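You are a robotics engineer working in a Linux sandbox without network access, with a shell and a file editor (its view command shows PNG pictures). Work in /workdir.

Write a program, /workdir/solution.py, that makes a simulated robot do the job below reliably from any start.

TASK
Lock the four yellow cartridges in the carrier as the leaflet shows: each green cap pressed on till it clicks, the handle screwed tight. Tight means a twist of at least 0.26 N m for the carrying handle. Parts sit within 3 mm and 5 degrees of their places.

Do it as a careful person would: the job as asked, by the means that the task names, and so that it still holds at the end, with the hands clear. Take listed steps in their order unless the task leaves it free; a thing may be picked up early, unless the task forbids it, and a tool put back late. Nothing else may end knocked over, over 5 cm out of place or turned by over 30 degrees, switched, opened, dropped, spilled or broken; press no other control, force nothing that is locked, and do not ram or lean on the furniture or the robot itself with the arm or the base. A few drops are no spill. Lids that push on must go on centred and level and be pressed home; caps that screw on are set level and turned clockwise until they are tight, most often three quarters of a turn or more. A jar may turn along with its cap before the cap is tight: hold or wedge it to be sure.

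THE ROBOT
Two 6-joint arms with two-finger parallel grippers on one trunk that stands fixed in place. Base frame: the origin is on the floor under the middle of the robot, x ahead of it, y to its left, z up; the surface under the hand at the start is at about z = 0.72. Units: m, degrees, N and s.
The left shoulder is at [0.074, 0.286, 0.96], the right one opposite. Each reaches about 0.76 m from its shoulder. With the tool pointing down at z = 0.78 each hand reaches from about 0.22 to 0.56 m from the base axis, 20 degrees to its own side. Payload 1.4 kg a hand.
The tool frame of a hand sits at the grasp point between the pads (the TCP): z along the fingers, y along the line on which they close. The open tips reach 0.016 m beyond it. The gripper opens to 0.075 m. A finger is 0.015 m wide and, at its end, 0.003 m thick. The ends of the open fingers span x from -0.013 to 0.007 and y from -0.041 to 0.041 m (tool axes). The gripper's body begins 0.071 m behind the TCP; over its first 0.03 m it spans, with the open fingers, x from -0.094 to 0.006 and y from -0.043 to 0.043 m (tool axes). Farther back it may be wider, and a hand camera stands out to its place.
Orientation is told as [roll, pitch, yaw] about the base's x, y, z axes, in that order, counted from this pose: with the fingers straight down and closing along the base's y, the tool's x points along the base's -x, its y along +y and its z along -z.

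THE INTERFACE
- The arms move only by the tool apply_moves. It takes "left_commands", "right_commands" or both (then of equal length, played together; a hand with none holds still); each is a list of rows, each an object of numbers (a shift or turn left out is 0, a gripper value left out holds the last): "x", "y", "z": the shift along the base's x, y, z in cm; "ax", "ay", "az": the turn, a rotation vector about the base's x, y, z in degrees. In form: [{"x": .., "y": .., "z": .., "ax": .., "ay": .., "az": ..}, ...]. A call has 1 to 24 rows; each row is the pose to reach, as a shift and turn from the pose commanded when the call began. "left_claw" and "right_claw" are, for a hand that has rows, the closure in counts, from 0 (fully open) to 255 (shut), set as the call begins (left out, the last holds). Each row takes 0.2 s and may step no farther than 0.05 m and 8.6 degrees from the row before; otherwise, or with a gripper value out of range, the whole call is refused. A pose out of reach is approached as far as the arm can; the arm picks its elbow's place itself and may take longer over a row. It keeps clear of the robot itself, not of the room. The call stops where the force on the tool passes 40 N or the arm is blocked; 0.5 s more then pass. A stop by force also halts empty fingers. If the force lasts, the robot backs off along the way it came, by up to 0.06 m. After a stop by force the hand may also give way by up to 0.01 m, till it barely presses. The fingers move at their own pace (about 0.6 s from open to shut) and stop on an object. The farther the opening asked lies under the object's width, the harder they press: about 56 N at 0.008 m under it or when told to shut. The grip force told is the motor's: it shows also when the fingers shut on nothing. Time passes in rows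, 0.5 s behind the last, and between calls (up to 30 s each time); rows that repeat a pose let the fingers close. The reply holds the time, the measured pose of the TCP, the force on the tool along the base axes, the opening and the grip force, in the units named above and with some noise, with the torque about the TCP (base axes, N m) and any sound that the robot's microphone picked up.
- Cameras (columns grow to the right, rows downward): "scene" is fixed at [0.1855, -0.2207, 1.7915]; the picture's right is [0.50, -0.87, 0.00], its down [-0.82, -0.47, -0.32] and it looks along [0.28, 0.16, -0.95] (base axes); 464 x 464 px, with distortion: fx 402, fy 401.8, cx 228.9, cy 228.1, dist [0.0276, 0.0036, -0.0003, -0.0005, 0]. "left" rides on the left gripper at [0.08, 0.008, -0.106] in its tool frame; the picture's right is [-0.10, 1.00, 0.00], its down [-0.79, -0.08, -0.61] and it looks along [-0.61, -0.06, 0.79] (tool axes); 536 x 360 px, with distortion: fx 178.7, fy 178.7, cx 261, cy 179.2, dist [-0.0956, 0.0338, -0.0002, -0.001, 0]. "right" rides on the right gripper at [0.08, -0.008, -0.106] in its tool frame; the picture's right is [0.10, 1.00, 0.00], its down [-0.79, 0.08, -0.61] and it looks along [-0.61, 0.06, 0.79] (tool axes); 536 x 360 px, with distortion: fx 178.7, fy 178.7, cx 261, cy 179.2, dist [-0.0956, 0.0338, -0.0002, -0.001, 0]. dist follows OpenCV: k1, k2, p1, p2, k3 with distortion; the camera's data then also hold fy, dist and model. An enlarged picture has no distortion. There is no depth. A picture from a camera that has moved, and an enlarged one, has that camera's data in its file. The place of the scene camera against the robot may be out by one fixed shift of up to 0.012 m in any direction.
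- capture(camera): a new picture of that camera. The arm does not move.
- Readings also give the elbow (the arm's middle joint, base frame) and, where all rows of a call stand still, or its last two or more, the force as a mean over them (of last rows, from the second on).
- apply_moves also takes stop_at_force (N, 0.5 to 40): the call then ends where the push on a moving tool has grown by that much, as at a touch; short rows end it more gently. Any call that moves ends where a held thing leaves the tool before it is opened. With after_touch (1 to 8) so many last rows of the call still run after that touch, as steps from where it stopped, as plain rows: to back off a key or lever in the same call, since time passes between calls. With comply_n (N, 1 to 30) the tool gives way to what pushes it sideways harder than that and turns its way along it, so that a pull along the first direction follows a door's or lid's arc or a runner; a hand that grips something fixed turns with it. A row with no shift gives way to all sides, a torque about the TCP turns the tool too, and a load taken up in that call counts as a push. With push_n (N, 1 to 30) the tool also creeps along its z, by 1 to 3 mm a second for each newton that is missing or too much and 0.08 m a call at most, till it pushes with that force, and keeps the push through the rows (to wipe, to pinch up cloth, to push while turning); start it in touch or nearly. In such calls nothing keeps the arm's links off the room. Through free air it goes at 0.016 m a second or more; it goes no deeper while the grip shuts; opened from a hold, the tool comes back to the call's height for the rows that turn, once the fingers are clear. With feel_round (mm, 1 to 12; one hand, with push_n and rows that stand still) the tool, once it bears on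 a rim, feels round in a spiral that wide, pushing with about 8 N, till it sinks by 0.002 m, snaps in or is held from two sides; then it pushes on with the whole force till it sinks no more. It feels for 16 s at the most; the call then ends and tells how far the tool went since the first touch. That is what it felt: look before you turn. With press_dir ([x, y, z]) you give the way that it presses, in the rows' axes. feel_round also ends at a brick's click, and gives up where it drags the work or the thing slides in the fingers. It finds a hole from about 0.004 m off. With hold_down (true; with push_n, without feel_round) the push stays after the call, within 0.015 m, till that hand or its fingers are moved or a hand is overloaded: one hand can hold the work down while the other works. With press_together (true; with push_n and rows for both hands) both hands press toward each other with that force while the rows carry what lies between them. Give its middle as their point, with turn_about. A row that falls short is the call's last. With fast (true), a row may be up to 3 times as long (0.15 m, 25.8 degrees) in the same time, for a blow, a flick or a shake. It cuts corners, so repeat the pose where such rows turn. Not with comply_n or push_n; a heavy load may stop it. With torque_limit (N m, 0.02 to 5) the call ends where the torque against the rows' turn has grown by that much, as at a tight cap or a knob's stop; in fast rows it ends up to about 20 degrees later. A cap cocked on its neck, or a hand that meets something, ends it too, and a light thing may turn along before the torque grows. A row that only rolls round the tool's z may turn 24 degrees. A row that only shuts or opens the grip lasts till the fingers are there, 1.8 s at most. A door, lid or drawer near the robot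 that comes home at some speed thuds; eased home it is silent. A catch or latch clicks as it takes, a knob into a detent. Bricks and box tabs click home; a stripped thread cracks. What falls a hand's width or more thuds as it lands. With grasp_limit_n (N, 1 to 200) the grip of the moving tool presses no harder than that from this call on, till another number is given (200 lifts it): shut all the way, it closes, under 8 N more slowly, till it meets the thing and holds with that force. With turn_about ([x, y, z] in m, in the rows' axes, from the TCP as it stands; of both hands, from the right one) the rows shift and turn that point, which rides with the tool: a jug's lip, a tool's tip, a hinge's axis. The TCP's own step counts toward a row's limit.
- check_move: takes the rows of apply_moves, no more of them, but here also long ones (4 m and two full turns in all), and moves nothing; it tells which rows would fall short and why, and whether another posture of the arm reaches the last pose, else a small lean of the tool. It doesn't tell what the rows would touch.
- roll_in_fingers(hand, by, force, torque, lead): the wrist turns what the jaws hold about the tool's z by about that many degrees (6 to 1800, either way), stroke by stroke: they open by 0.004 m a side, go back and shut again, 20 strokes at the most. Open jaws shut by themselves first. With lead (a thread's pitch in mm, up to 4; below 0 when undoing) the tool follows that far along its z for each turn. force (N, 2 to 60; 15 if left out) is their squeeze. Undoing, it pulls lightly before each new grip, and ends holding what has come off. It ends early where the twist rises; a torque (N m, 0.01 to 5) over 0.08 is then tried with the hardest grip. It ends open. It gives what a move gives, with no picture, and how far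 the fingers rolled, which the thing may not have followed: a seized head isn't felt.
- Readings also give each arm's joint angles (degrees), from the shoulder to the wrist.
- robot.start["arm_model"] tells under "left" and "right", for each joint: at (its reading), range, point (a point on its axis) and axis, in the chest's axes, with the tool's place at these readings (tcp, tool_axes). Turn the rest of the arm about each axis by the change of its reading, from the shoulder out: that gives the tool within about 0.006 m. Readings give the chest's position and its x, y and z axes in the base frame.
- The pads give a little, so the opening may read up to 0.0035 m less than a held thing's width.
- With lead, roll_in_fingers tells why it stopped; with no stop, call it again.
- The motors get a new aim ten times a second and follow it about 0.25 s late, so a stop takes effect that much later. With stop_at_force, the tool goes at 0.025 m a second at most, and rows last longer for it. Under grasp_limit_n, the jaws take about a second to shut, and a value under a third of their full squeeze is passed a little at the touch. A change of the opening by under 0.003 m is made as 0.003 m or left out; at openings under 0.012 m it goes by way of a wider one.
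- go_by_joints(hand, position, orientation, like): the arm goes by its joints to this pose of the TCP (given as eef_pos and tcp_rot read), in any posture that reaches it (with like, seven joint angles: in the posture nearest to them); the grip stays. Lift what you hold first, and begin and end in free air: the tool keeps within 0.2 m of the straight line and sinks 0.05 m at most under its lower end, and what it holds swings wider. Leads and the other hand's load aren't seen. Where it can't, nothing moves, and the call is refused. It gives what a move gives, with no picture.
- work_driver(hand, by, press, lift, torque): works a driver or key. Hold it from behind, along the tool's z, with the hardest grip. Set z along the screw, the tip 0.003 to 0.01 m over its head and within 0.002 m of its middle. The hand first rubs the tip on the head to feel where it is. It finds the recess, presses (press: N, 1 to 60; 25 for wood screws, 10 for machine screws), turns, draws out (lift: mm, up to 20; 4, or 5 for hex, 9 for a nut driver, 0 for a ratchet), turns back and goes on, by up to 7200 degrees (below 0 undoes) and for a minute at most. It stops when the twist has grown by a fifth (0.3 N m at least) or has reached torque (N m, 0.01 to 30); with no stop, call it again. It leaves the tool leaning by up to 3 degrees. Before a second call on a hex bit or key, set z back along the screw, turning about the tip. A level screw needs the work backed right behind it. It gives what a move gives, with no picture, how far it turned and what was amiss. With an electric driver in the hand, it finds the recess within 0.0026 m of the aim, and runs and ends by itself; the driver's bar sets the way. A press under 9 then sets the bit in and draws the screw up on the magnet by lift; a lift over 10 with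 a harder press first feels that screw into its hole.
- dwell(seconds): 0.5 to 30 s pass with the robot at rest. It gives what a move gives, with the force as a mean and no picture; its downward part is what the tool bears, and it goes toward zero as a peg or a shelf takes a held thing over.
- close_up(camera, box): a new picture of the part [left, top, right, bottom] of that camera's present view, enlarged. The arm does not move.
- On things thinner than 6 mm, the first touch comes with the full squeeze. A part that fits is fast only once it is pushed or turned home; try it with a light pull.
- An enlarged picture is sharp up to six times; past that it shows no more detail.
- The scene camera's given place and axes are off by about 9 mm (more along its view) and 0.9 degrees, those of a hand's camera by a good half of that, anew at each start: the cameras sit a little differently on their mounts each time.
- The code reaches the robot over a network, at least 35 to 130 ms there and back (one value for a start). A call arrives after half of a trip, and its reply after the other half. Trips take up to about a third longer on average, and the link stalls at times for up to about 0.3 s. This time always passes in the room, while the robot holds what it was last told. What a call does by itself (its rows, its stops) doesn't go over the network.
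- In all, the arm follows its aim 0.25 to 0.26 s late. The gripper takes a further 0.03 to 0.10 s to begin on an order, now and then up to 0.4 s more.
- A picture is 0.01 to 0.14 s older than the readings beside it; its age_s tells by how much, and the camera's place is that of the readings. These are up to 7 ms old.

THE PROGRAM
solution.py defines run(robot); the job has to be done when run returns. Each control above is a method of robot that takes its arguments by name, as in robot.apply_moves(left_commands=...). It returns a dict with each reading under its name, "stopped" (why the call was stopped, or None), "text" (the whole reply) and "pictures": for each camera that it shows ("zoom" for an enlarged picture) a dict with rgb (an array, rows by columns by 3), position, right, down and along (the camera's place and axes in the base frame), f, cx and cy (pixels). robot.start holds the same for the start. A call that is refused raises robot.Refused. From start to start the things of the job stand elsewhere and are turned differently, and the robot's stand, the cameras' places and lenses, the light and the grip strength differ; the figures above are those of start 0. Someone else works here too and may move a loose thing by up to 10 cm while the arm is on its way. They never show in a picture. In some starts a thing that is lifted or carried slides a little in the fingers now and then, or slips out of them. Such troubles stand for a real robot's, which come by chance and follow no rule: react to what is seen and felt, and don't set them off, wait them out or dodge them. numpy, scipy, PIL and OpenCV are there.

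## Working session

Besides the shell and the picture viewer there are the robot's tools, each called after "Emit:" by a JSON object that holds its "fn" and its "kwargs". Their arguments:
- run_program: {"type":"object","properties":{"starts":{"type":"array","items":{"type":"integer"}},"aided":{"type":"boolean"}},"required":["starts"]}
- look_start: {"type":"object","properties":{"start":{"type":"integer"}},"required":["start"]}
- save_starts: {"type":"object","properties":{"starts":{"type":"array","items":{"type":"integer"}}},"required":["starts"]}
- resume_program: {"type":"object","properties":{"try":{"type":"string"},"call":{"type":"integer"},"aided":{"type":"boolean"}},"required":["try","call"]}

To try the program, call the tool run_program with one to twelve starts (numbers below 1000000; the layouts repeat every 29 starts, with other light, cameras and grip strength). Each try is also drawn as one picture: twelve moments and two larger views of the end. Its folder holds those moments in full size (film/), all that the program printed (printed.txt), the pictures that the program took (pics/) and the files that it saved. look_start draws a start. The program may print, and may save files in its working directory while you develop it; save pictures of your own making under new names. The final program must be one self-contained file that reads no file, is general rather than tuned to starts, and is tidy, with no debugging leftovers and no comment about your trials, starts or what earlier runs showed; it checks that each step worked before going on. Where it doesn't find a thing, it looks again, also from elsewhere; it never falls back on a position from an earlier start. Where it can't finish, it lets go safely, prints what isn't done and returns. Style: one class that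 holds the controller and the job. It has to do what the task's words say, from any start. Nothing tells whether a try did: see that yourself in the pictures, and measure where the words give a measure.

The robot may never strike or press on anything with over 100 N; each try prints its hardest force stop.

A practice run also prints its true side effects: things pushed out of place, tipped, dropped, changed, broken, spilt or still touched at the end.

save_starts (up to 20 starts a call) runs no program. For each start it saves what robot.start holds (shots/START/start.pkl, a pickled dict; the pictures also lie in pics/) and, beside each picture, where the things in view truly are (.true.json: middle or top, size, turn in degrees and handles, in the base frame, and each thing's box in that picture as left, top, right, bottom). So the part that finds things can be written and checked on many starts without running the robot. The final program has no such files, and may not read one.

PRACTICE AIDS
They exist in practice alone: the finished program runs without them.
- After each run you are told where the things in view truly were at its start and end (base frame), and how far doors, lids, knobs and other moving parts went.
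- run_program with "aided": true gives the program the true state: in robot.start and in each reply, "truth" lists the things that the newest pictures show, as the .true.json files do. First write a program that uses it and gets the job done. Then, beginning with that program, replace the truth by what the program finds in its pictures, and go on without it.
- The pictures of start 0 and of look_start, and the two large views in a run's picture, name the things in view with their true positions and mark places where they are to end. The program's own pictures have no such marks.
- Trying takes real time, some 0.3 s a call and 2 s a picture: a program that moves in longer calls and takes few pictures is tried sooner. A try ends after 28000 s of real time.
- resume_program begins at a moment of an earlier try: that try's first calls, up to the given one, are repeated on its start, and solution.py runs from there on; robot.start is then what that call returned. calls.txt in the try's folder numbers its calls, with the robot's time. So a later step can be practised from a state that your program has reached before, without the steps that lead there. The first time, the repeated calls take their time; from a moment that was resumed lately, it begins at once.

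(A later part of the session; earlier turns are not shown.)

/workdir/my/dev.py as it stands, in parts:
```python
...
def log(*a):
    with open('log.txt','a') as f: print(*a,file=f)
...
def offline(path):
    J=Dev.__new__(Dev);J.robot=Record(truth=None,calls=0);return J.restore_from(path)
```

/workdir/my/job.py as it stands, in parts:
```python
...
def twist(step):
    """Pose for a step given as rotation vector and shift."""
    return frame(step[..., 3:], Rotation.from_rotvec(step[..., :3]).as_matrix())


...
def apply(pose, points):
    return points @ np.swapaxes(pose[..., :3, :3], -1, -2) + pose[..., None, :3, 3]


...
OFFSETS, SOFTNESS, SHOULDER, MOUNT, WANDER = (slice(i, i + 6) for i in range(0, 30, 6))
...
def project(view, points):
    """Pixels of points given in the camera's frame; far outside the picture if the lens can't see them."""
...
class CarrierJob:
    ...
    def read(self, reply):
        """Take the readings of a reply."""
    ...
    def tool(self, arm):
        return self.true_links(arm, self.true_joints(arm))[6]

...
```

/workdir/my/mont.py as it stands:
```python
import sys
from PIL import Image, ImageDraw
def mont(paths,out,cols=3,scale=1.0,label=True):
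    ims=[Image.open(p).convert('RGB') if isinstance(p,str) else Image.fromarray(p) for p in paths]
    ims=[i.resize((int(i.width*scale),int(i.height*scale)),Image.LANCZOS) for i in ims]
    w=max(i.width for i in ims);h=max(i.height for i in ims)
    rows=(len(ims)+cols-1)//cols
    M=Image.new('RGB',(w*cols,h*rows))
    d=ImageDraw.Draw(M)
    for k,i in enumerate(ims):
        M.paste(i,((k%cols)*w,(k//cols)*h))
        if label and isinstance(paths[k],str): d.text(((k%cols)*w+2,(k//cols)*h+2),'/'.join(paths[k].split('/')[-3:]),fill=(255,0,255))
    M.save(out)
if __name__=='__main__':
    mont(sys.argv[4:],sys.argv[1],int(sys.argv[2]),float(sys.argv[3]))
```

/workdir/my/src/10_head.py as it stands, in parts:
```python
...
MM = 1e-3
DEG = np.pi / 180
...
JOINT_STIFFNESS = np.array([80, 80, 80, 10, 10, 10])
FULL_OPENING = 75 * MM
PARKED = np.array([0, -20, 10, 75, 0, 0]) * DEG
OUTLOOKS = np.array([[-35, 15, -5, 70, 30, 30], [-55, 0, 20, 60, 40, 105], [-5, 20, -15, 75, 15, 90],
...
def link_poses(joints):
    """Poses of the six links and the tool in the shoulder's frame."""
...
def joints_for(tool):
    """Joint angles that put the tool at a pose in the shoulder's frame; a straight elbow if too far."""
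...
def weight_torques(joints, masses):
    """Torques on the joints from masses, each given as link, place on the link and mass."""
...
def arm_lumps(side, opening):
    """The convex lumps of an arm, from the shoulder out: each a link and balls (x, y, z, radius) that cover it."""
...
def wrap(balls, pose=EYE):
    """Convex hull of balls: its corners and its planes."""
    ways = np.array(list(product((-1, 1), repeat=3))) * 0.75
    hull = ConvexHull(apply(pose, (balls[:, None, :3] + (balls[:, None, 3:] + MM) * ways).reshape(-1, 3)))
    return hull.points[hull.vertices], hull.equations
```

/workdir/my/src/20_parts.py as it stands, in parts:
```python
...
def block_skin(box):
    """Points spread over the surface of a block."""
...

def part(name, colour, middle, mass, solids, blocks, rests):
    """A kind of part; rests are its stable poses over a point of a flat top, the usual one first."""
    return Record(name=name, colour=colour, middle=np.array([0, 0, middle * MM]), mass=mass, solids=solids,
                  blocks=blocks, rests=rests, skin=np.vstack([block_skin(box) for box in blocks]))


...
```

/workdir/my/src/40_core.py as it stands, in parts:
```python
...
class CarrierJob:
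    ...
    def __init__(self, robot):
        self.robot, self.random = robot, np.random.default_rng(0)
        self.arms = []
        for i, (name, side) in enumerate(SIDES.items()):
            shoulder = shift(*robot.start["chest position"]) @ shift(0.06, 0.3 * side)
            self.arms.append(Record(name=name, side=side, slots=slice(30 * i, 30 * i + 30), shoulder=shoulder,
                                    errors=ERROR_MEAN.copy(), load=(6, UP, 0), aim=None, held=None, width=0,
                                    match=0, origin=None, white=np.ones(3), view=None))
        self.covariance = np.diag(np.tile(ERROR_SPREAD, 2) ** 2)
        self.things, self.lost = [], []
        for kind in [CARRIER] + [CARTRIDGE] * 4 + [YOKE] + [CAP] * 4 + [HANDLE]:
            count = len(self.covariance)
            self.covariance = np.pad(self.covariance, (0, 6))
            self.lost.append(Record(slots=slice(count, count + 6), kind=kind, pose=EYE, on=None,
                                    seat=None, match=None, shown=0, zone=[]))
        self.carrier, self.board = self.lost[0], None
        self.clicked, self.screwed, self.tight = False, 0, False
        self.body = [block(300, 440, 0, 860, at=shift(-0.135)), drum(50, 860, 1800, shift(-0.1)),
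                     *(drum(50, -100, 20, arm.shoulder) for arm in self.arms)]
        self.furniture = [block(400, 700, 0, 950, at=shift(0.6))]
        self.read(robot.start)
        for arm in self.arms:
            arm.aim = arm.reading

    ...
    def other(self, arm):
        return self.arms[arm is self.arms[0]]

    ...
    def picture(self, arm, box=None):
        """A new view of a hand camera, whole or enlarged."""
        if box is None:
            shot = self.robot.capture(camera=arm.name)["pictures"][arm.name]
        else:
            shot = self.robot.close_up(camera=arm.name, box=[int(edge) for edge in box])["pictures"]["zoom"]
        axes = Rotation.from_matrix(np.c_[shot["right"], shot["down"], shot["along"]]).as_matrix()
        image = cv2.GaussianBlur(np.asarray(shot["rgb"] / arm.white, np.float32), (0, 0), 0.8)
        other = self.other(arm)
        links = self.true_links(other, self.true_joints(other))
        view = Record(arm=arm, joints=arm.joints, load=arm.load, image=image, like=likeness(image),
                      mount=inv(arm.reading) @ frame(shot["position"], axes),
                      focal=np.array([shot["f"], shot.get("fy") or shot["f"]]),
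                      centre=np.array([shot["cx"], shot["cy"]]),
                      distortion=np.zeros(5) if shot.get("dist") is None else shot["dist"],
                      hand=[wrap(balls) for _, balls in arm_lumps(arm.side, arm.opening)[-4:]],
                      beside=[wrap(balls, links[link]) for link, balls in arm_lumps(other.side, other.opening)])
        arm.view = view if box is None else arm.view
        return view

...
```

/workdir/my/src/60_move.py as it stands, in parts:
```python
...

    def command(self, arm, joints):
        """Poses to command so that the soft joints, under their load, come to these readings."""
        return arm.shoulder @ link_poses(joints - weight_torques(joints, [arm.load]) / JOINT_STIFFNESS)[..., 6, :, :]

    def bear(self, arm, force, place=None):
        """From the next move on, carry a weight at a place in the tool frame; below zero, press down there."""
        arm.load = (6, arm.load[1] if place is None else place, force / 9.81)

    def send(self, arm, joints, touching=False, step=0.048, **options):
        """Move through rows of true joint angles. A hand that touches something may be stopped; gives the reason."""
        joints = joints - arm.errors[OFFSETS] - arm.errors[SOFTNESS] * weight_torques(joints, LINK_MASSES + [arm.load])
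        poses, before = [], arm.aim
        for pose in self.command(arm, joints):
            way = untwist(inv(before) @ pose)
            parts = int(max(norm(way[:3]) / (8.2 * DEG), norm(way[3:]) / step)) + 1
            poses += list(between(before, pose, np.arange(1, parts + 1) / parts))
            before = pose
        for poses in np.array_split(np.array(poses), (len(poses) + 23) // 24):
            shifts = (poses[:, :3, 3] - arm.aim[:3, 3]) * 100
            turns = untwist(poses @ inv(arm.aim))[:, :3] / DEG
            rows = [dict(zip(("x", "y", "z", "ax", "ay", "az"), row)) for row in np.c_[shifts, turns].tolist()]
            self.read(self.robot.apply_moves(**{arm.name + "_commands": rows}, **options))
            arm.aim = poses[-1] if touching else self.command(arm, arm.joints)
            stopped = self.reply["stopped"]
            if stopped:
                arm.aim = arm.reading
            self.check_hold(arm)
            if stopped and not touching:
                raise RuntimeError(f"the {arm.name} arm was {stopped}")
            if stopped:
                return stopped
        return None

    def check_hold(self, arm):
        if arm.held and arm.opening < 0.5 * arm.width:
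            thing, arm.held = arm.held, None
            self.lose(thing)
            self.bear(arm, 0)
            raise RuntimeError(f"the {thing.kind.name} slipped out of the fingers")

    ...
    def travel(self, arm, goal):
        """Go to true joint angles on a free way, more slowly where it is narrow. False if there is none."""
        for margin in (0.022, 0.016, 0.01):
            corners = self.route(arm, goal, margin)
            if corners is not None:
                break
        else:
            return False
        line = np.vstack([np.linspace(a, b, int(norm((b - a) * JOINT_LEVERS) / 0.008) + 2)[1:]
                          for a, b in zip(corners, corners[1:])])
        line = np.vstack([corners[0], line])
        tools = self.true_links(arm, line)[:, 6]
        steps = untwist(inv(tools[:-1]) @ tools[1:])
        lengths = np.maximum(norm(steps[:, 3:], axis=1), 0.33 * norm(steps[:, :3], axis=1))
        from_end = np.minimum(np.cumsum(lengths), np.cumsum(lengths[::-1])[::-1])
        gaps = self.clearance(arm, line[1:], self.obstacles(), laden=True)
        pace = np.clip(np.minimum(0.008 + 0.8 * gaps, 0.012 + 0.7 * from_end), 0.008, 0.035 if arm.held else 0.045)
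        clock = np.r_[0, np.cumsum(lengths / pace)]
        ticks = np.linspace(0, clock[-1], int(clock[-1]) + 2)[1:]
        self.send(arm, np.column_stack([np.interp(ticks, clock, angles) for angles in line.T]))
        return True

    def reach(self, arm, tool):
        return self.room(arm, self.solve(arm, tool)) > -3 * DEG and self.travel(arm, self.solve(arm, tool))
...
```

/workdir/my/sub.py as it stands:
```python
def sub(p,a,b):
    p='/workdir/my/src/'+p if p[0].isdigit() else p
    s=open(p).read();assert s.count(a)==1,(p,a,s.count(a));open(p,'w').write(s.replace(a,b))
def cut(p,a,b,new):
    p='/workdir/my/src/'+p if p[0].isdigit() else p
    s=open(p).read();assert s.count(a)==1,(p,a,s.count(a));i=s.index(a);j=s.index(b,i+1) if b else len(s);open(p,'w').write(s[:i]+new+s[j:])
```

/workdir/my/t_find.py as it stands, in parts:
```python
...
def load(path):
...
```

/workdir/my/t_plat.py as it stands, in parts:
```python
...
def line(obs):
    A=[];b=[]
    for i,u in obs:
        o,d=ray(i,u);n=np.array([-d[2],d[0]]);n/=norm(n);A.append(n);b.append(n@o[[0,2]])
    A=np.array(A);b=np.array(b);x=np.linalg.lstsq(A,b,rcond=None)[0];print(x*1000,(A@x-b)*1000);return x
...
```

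View /workdir/my/a.png

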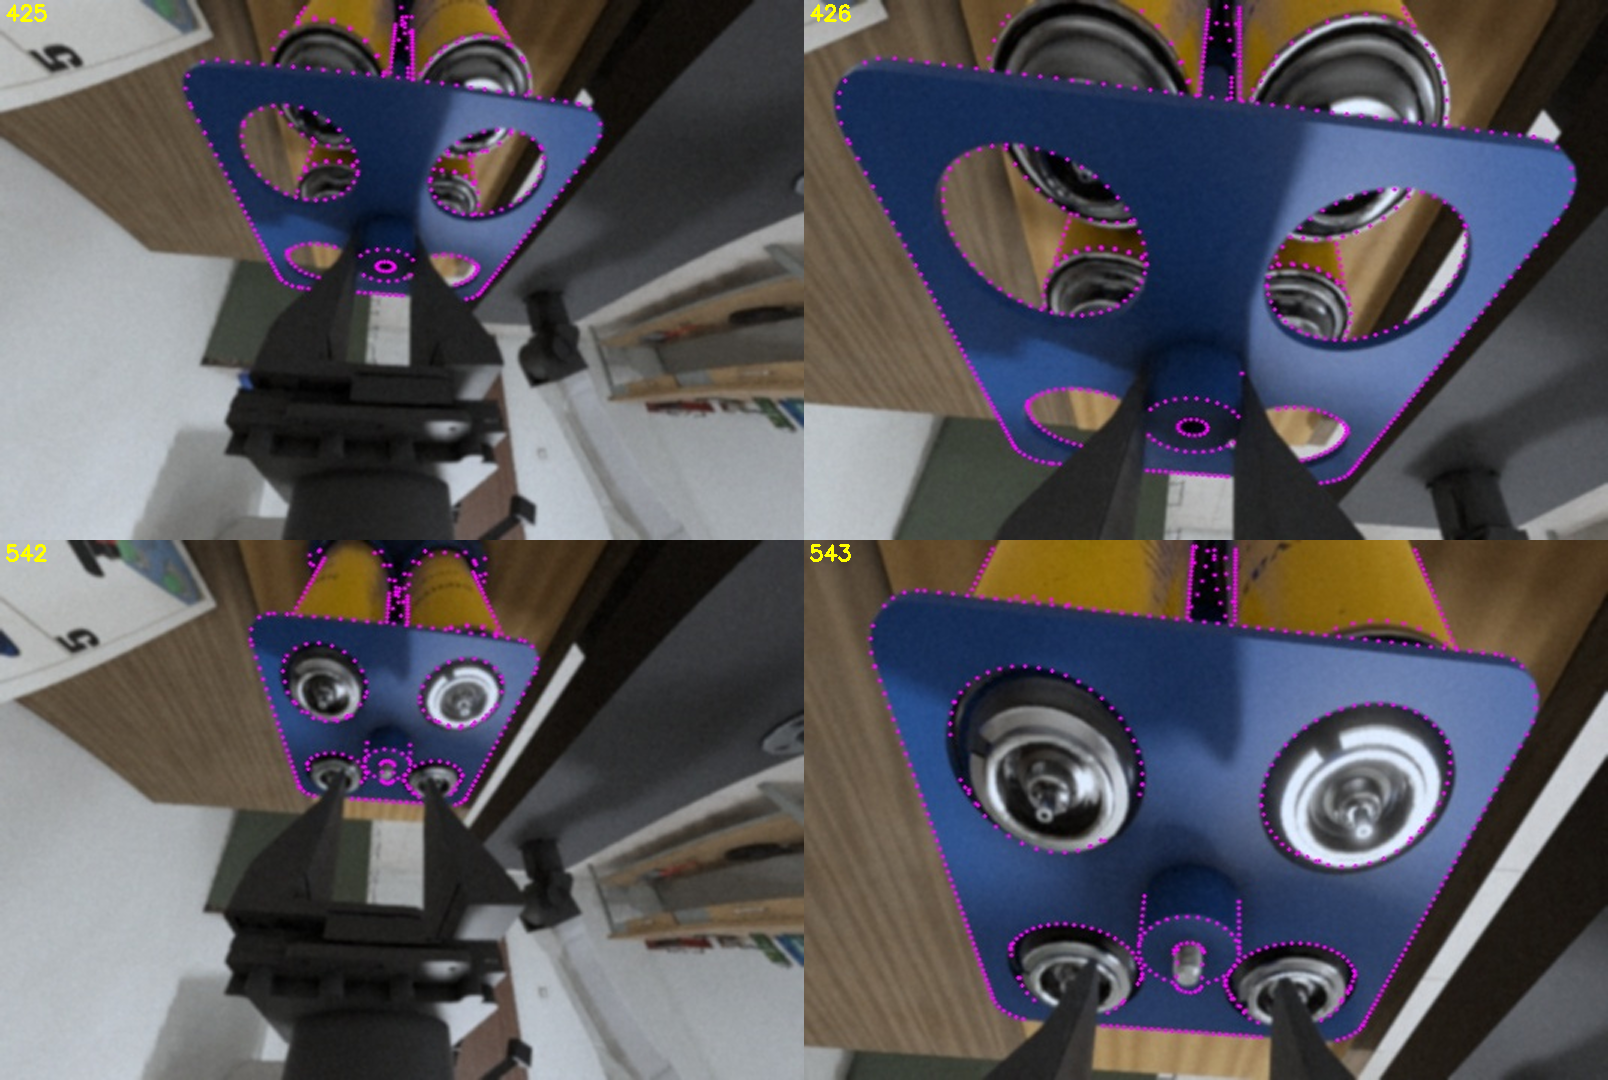

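```bash
cd /workdir/my; cp -r src src_v2; cat > e1.py <<'E'
from sub import *
# --- exact aim, bounded lag
sub('10_head.py','FULL_OPENING = 75 * MM\n','MOST_LAG = 1.2 * DEG  # what friction can hold a joint back by; more means that the hand is touching something\nFULL_OPENING = 75 * MM\n')
sub('40_core.py','aim=None, held=None, width=0,\n                                    match=0, origin=None,','aim=None, lag=0, held=None,\n                                    width=0, match=0, origin=None,')
cut('60_move.py','    def command(self','    def bear(self','''    def loaded(self, arm, joints):
        """Joint angles to command so that the soft joints, under their load, come to these readings."""
        return joints - weight_torques(joints, [arm.load]) / JOINT_STIFFNESS

    def command(self, arm, joints):
        return arm.shoulder @ link_poses(self.loaded(arm, joints) + arm.lag)[..., 6, :, :]

''')
cut('60_move.py','            arm.aim = poses[-1] if touching','    def check_hold','''            stopped = self.reply["stopped"]
            arm.aim = arm.reading if stopped else poses[-1]
            self.check_hold(arm)
            if stopped and not touching:
                raise RuntimeError(f"the {arm.name} arm was {stopped}")
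            if stopped:
                return stopped
        if not touching:
            arm.lag = (joints_for(inv(arm.shoulder) @ arm.aim) - self.loaded(arm, arm.joints)).clip(-MOST_LAG, MOST_LAG)
        return None

''')
sub('60_move.py','''for angles in line.T]))
        return True''','''for angles in line.T]))
        arm.lag = 0
        arm.aim = self.command(arm, arm.joints)
        return True''')
# --- the platform hides things
sub('40_core.py','''                      beside=[wrap(balls, links[link]) for link, balls in arm_lumps(other.side, other.opening)])''','''                      beside=[wrap(balls, links[link]) for link, balls in arm_lumps(other.side, other.opening)]
                      + [block_hull(self.body[0])])''')
sub('20_parts.py','def part(name','''def block_hull(box):
    """Points on a block and the planes that bound it."""
    skin = block_skin(box)
    return skin, np.unique(ConvexHull(skin).equations.round(6), axis=0)


def part(name''')
E
python3 e1.py; python3 build.py; cat > t_plat2.py <<'E'
from dev import *
import json,glob
J=offline('/workdir/runs/029_start8/at0095.pkl')
L=pickle.load(open('/workdir/runs/029_start8/log.pkl','rb'))
print(sorted(glob.glob('/workdir/runs/029_start8/pics/*'))[28:40])
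E
python3 t_plat2.py; sed -n '/^def project/,/^def likeness/p' src/30_vision.py | head -40; cat t_plat.py
```

```text
1696 lines
['/workdir/runs/029_start8/pics/032_right.json', '/workdir/runs/029_start8/pics/032_right.png', '/workdir/runs/029_start8/pics/036_left.json', '/workdir/runs/029_start8/pics/036_left.png', '/workdir/runs/029_start8/pics/037_zoom.json', '/workdir/runs/029_start8/pics/037_zoom.png', '/workdir/runs/029_start8/pics/042_left.json', '/workdir/runs/029_start8/pics/042_left.png', '/workdir/runs/029_start8/pics/043_zoom.json', '/workdir/runs/029_start8/pics/043_zoom.png', '/workdir/runs/029_start8/pics/049_left.json', '/workdir/runs/029_start8/pics/049_left.png']
def project(view, points):
    """Pixels of points given in the camera's frame; far outside the picture if the lens can't see them."""
    depth = np.maximum(points[..., 2], 1e-4)
    x, y = points[..., 0] / depth, points[..., 1] / depth
    r2 = np.minimum(x * x + y * y, 9)
    k1, k2, p1, p2, k3 = view.distortion
    gain = 1 + r2 * (k1 + r2 * (k2 + r2 * k3))
    x, y = x * gain + 2 * p1 * x * y + p2 * (r2 + 2 * x * x), y * gain + p1 * (r2 + 2 * y * y) + 2 * p2 * x * y
    return np.clip(np.stack([x, y], -1) * view.focal + view.centre, -9000, 9000)


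def sample(image, pixels, border=cv2.BORDER_REPLICATE):
    return cv2.remap(image, pixels.astype(np.float32), None, cv2.INTER_LINEAR, borderMode=border)


def ray_hits(solid, eye, rays):
    """Multiple of each ray at which it first meets a solid (all in the solid's frame), and the paint there."""
    with np.errstate(all="ignore"):
        if solid.profile is None:
            depth = (np.array([0, solid.top]) - eye[2]) / rays[:, 2:]
            spot = np.abs(eye[:2] + depth[..., None] * rays[:, None, :2])
            inside = norm(np.maximum(spot - solid.half + solid.corner, 0), axis=2) < solid.corner
            inside &= (norm(spot - POCKETS[1], axis=2) >= solid.hole) & (depth > 0)
            return np.where(inside, depth, np.inf).min(1), np.full(len(rays), BLUE)
        (r0, z0), (r1, z1) = solid.profile[:-1].T, solid.profile[1:].T
        flat = z0 == z1
        slope = np.where(flat, 0, (r1 - r0) / (z1 - z0))
        rise, radius = rays[:, 2:], r0 + slope * (eye[2] - z0)
        square, mixed = (rays[:, :2] ** 2).sum(1, keepdims=True), rays[:, :2] @ eye[:2, None]
        a, b = square - (slope * rise) ** 2, mixed - radius * slope * rise
        root = np.sqrt(b * b - a * (eye[:2] @ eye[:2] - radius ** 2))
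        depth = np.full(a.shape, np.inf)
        for hit in ((-b - root) / a, (-b + root) / a):
            z = eye[2] + hit * rise
            depth = np.where(((z - z0) * (z - z1) <= 0) & (hit > 0) & (hit < depth), hit, depth)
        hit = (z0 - eye[2]) / rise
        r = np.sqrt(eye[:2] @ eye[:2] + 2 * hit * mixed + hit * hit * square)
        depth = np.where(flat, np.where(((r - r0) * (r - r1) <= 0) & (hit > 0), hit, np.inf), depth)
        return depth.min(1), solid.paint[depth.argmin(1)]

from t_find import *
J,views=load('../runs/008_start3/views.pkl')
J.carrier=J.find_carrier(views);J.board=J.carrier.pose@shift(*BOARD_MIDDLE)
tile={1:(0,0),2:(670,0),4:(0,450),6:(670,450),7:(0,900),9:(670,900)}
def ray(i,u):
    v=views[i];u=(np.array(u,float)-tile[i])/1.25
    K=np.array([[v.focal[0],0,v.centre[0]],[0,v.focal[1],v.centre[1]],[0,0,1]])
    p=cv2.undistortPointsIter(u[None,None],K,np.array(v.distortion),None,None,(3,100,1e-8))[0,0];C=J.camera(v)[0]
    return C[:3,3],C[:3,:3]@np.r_[p,1]
def line(obs):
    A=[];b=[]
    for i,u in obs:
        o,d=ray(i,u);n=np.array([-d[2],d[0]]);n/=norm(n);A.append(n);b.append(n@o[[0,2]])
    A=np.array(A);b=np.array(b);x=np.linalg.lstsq(A,b,rcond=None)[0];print(x*1000,(A@x-b)*1000);return x
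line([(2,(706,155)),(4,(432,452)),(4,(500,612)),(4,(630,880)),(7,(637,1050)),(7,(420,1349)),(9,(885,903)),(9,(690,1349)),(6,(1212,717)),(1,(107,280))])
line([(2,(758,153)),(2,(815,245)),(4,(405,455)),(4,(475,605)),(4,(590,840)),(7,(590,1048)),(7,(478,1222)),(9,(925,905)),(1,(140,275))])
for i,u in [(2,(706,155)),(2,(758,153)),(7,(637,1050)),(7,(590,1048)),(1,(107,280)),(6,(1245,722))]:
    o,d=ray(i,u);print(o*1000,[(o+d*(z-o[2])/d[2])*1000 for z in (0.8,0.85,0.89)])
```

```bash
cd /workdir/my; cat > t_plat2.py <<'E'
from dev import *
import json,glob
J=offline('/workdir/runs/029_start8/at0095.pkl')
L=pickle.load(open('/workdir/runs/029_start8/log.pkl','rb'))
ims=[]
for n in (97,100,610,986):
    mv=[o for f,k,o in L[:n] if f=='apply_moves'][-1];J.read(mv);arm=J.arms[L[n-1][1]['camera']=='right']
    v=arm.view;cam=J.tool(arm)@v.mount@twist(arm.errors[MOUNT]);im=cv2.imread(f'/workdir/runs/029_start8/o{n:04d}.jpg')
    for (x,z),c in (((0.165,0.86),(0,255,0)),((0.165,0.735),(255,255,0))):
        P=apply(inv(cam),np.c_[np.full(200,x),np.linspace(-.44,.44,200),np.full(200,z)]);P=P[P[:,2]>0.03]
        for u in project(v,P): cv2.circle(im,tuple(u.astype(int).tolist()),1,c,-1)
    ims.append(im)
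cv2.imwrite('a.png',np.vstack([np.hstack(ims[:2]),np.hstack(ims[2:])]))
E
python3 t_plat2.py
```

```text
Traceback (most recent call last):
  File "/workdir/my/t_plat2.py", line 7, in <module>
    mv=[o for f,k,o in L[:n] if f=='apply_moves'][-1];J.read(mv);arm=J.arms[L[n-1][1]['camera']=='right']
                                                                            ~~~~~~~~~^^^^^^^^^^
KeyError: 'camera'
```

View /workdir/my/a.png

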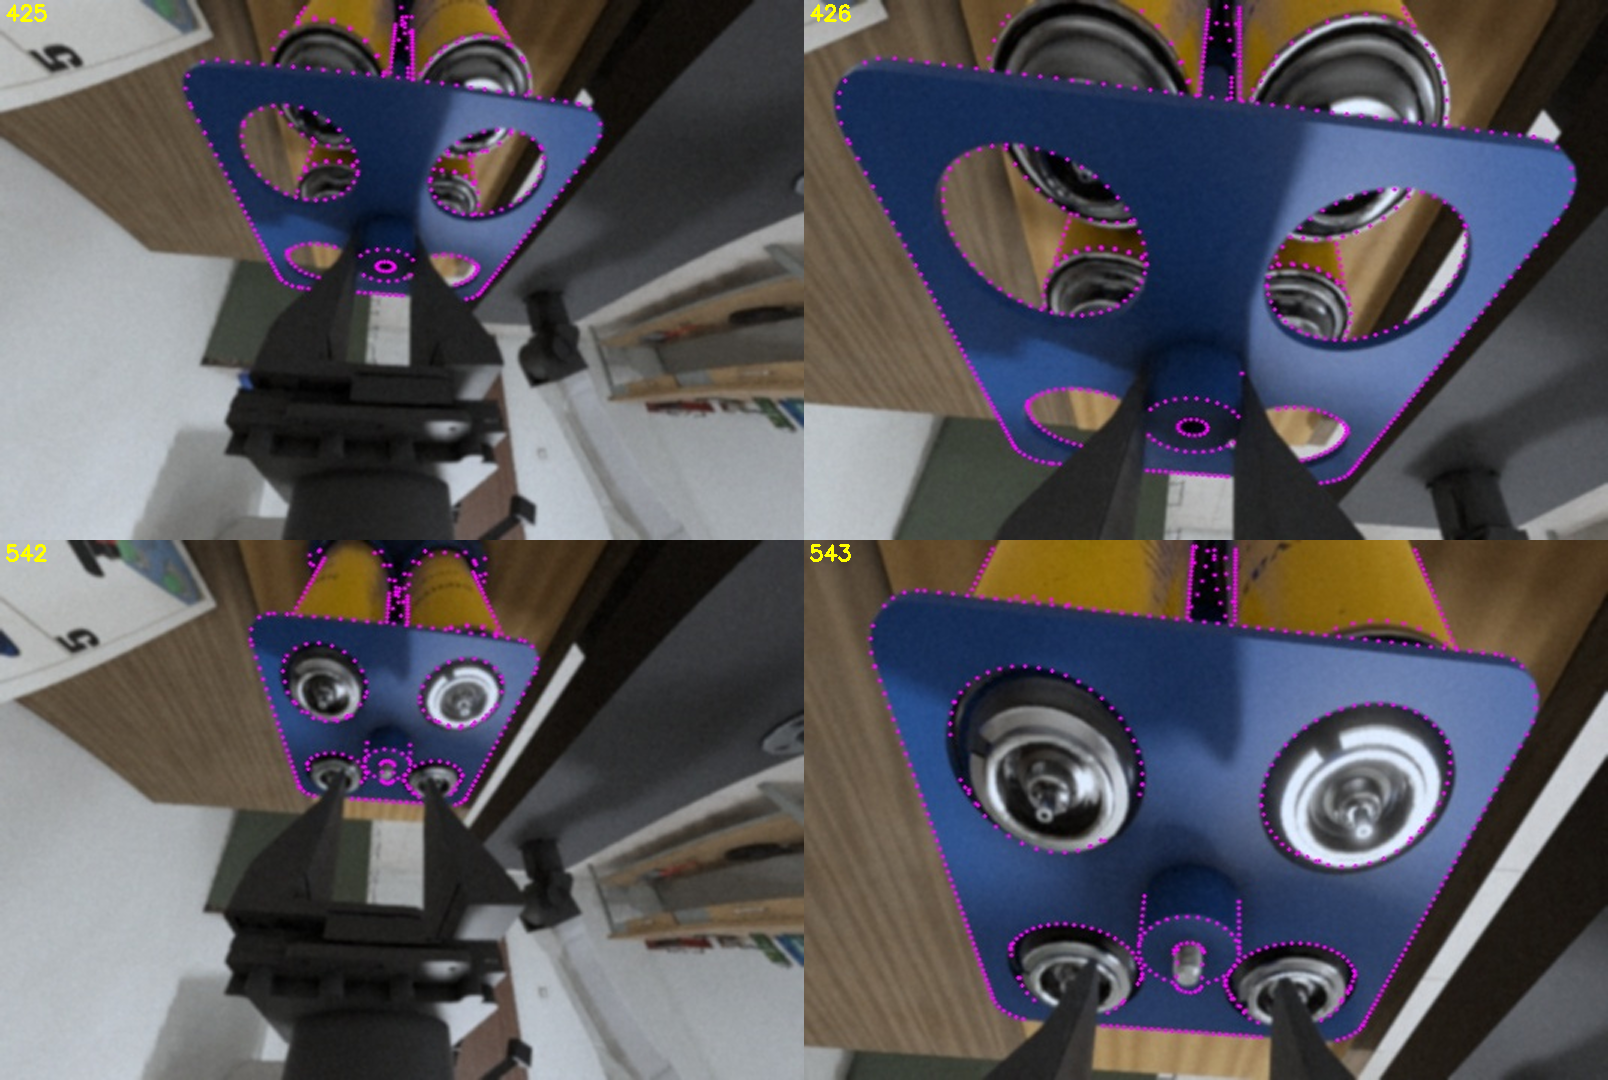

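```bash
cd /workdir/my; sed -i 's/(97,100,610,986)/(97,100,610,147)/' t_plat2.py; rm a.png; python3 t_plat2.py; ls a.png
```

```text
a.png
```

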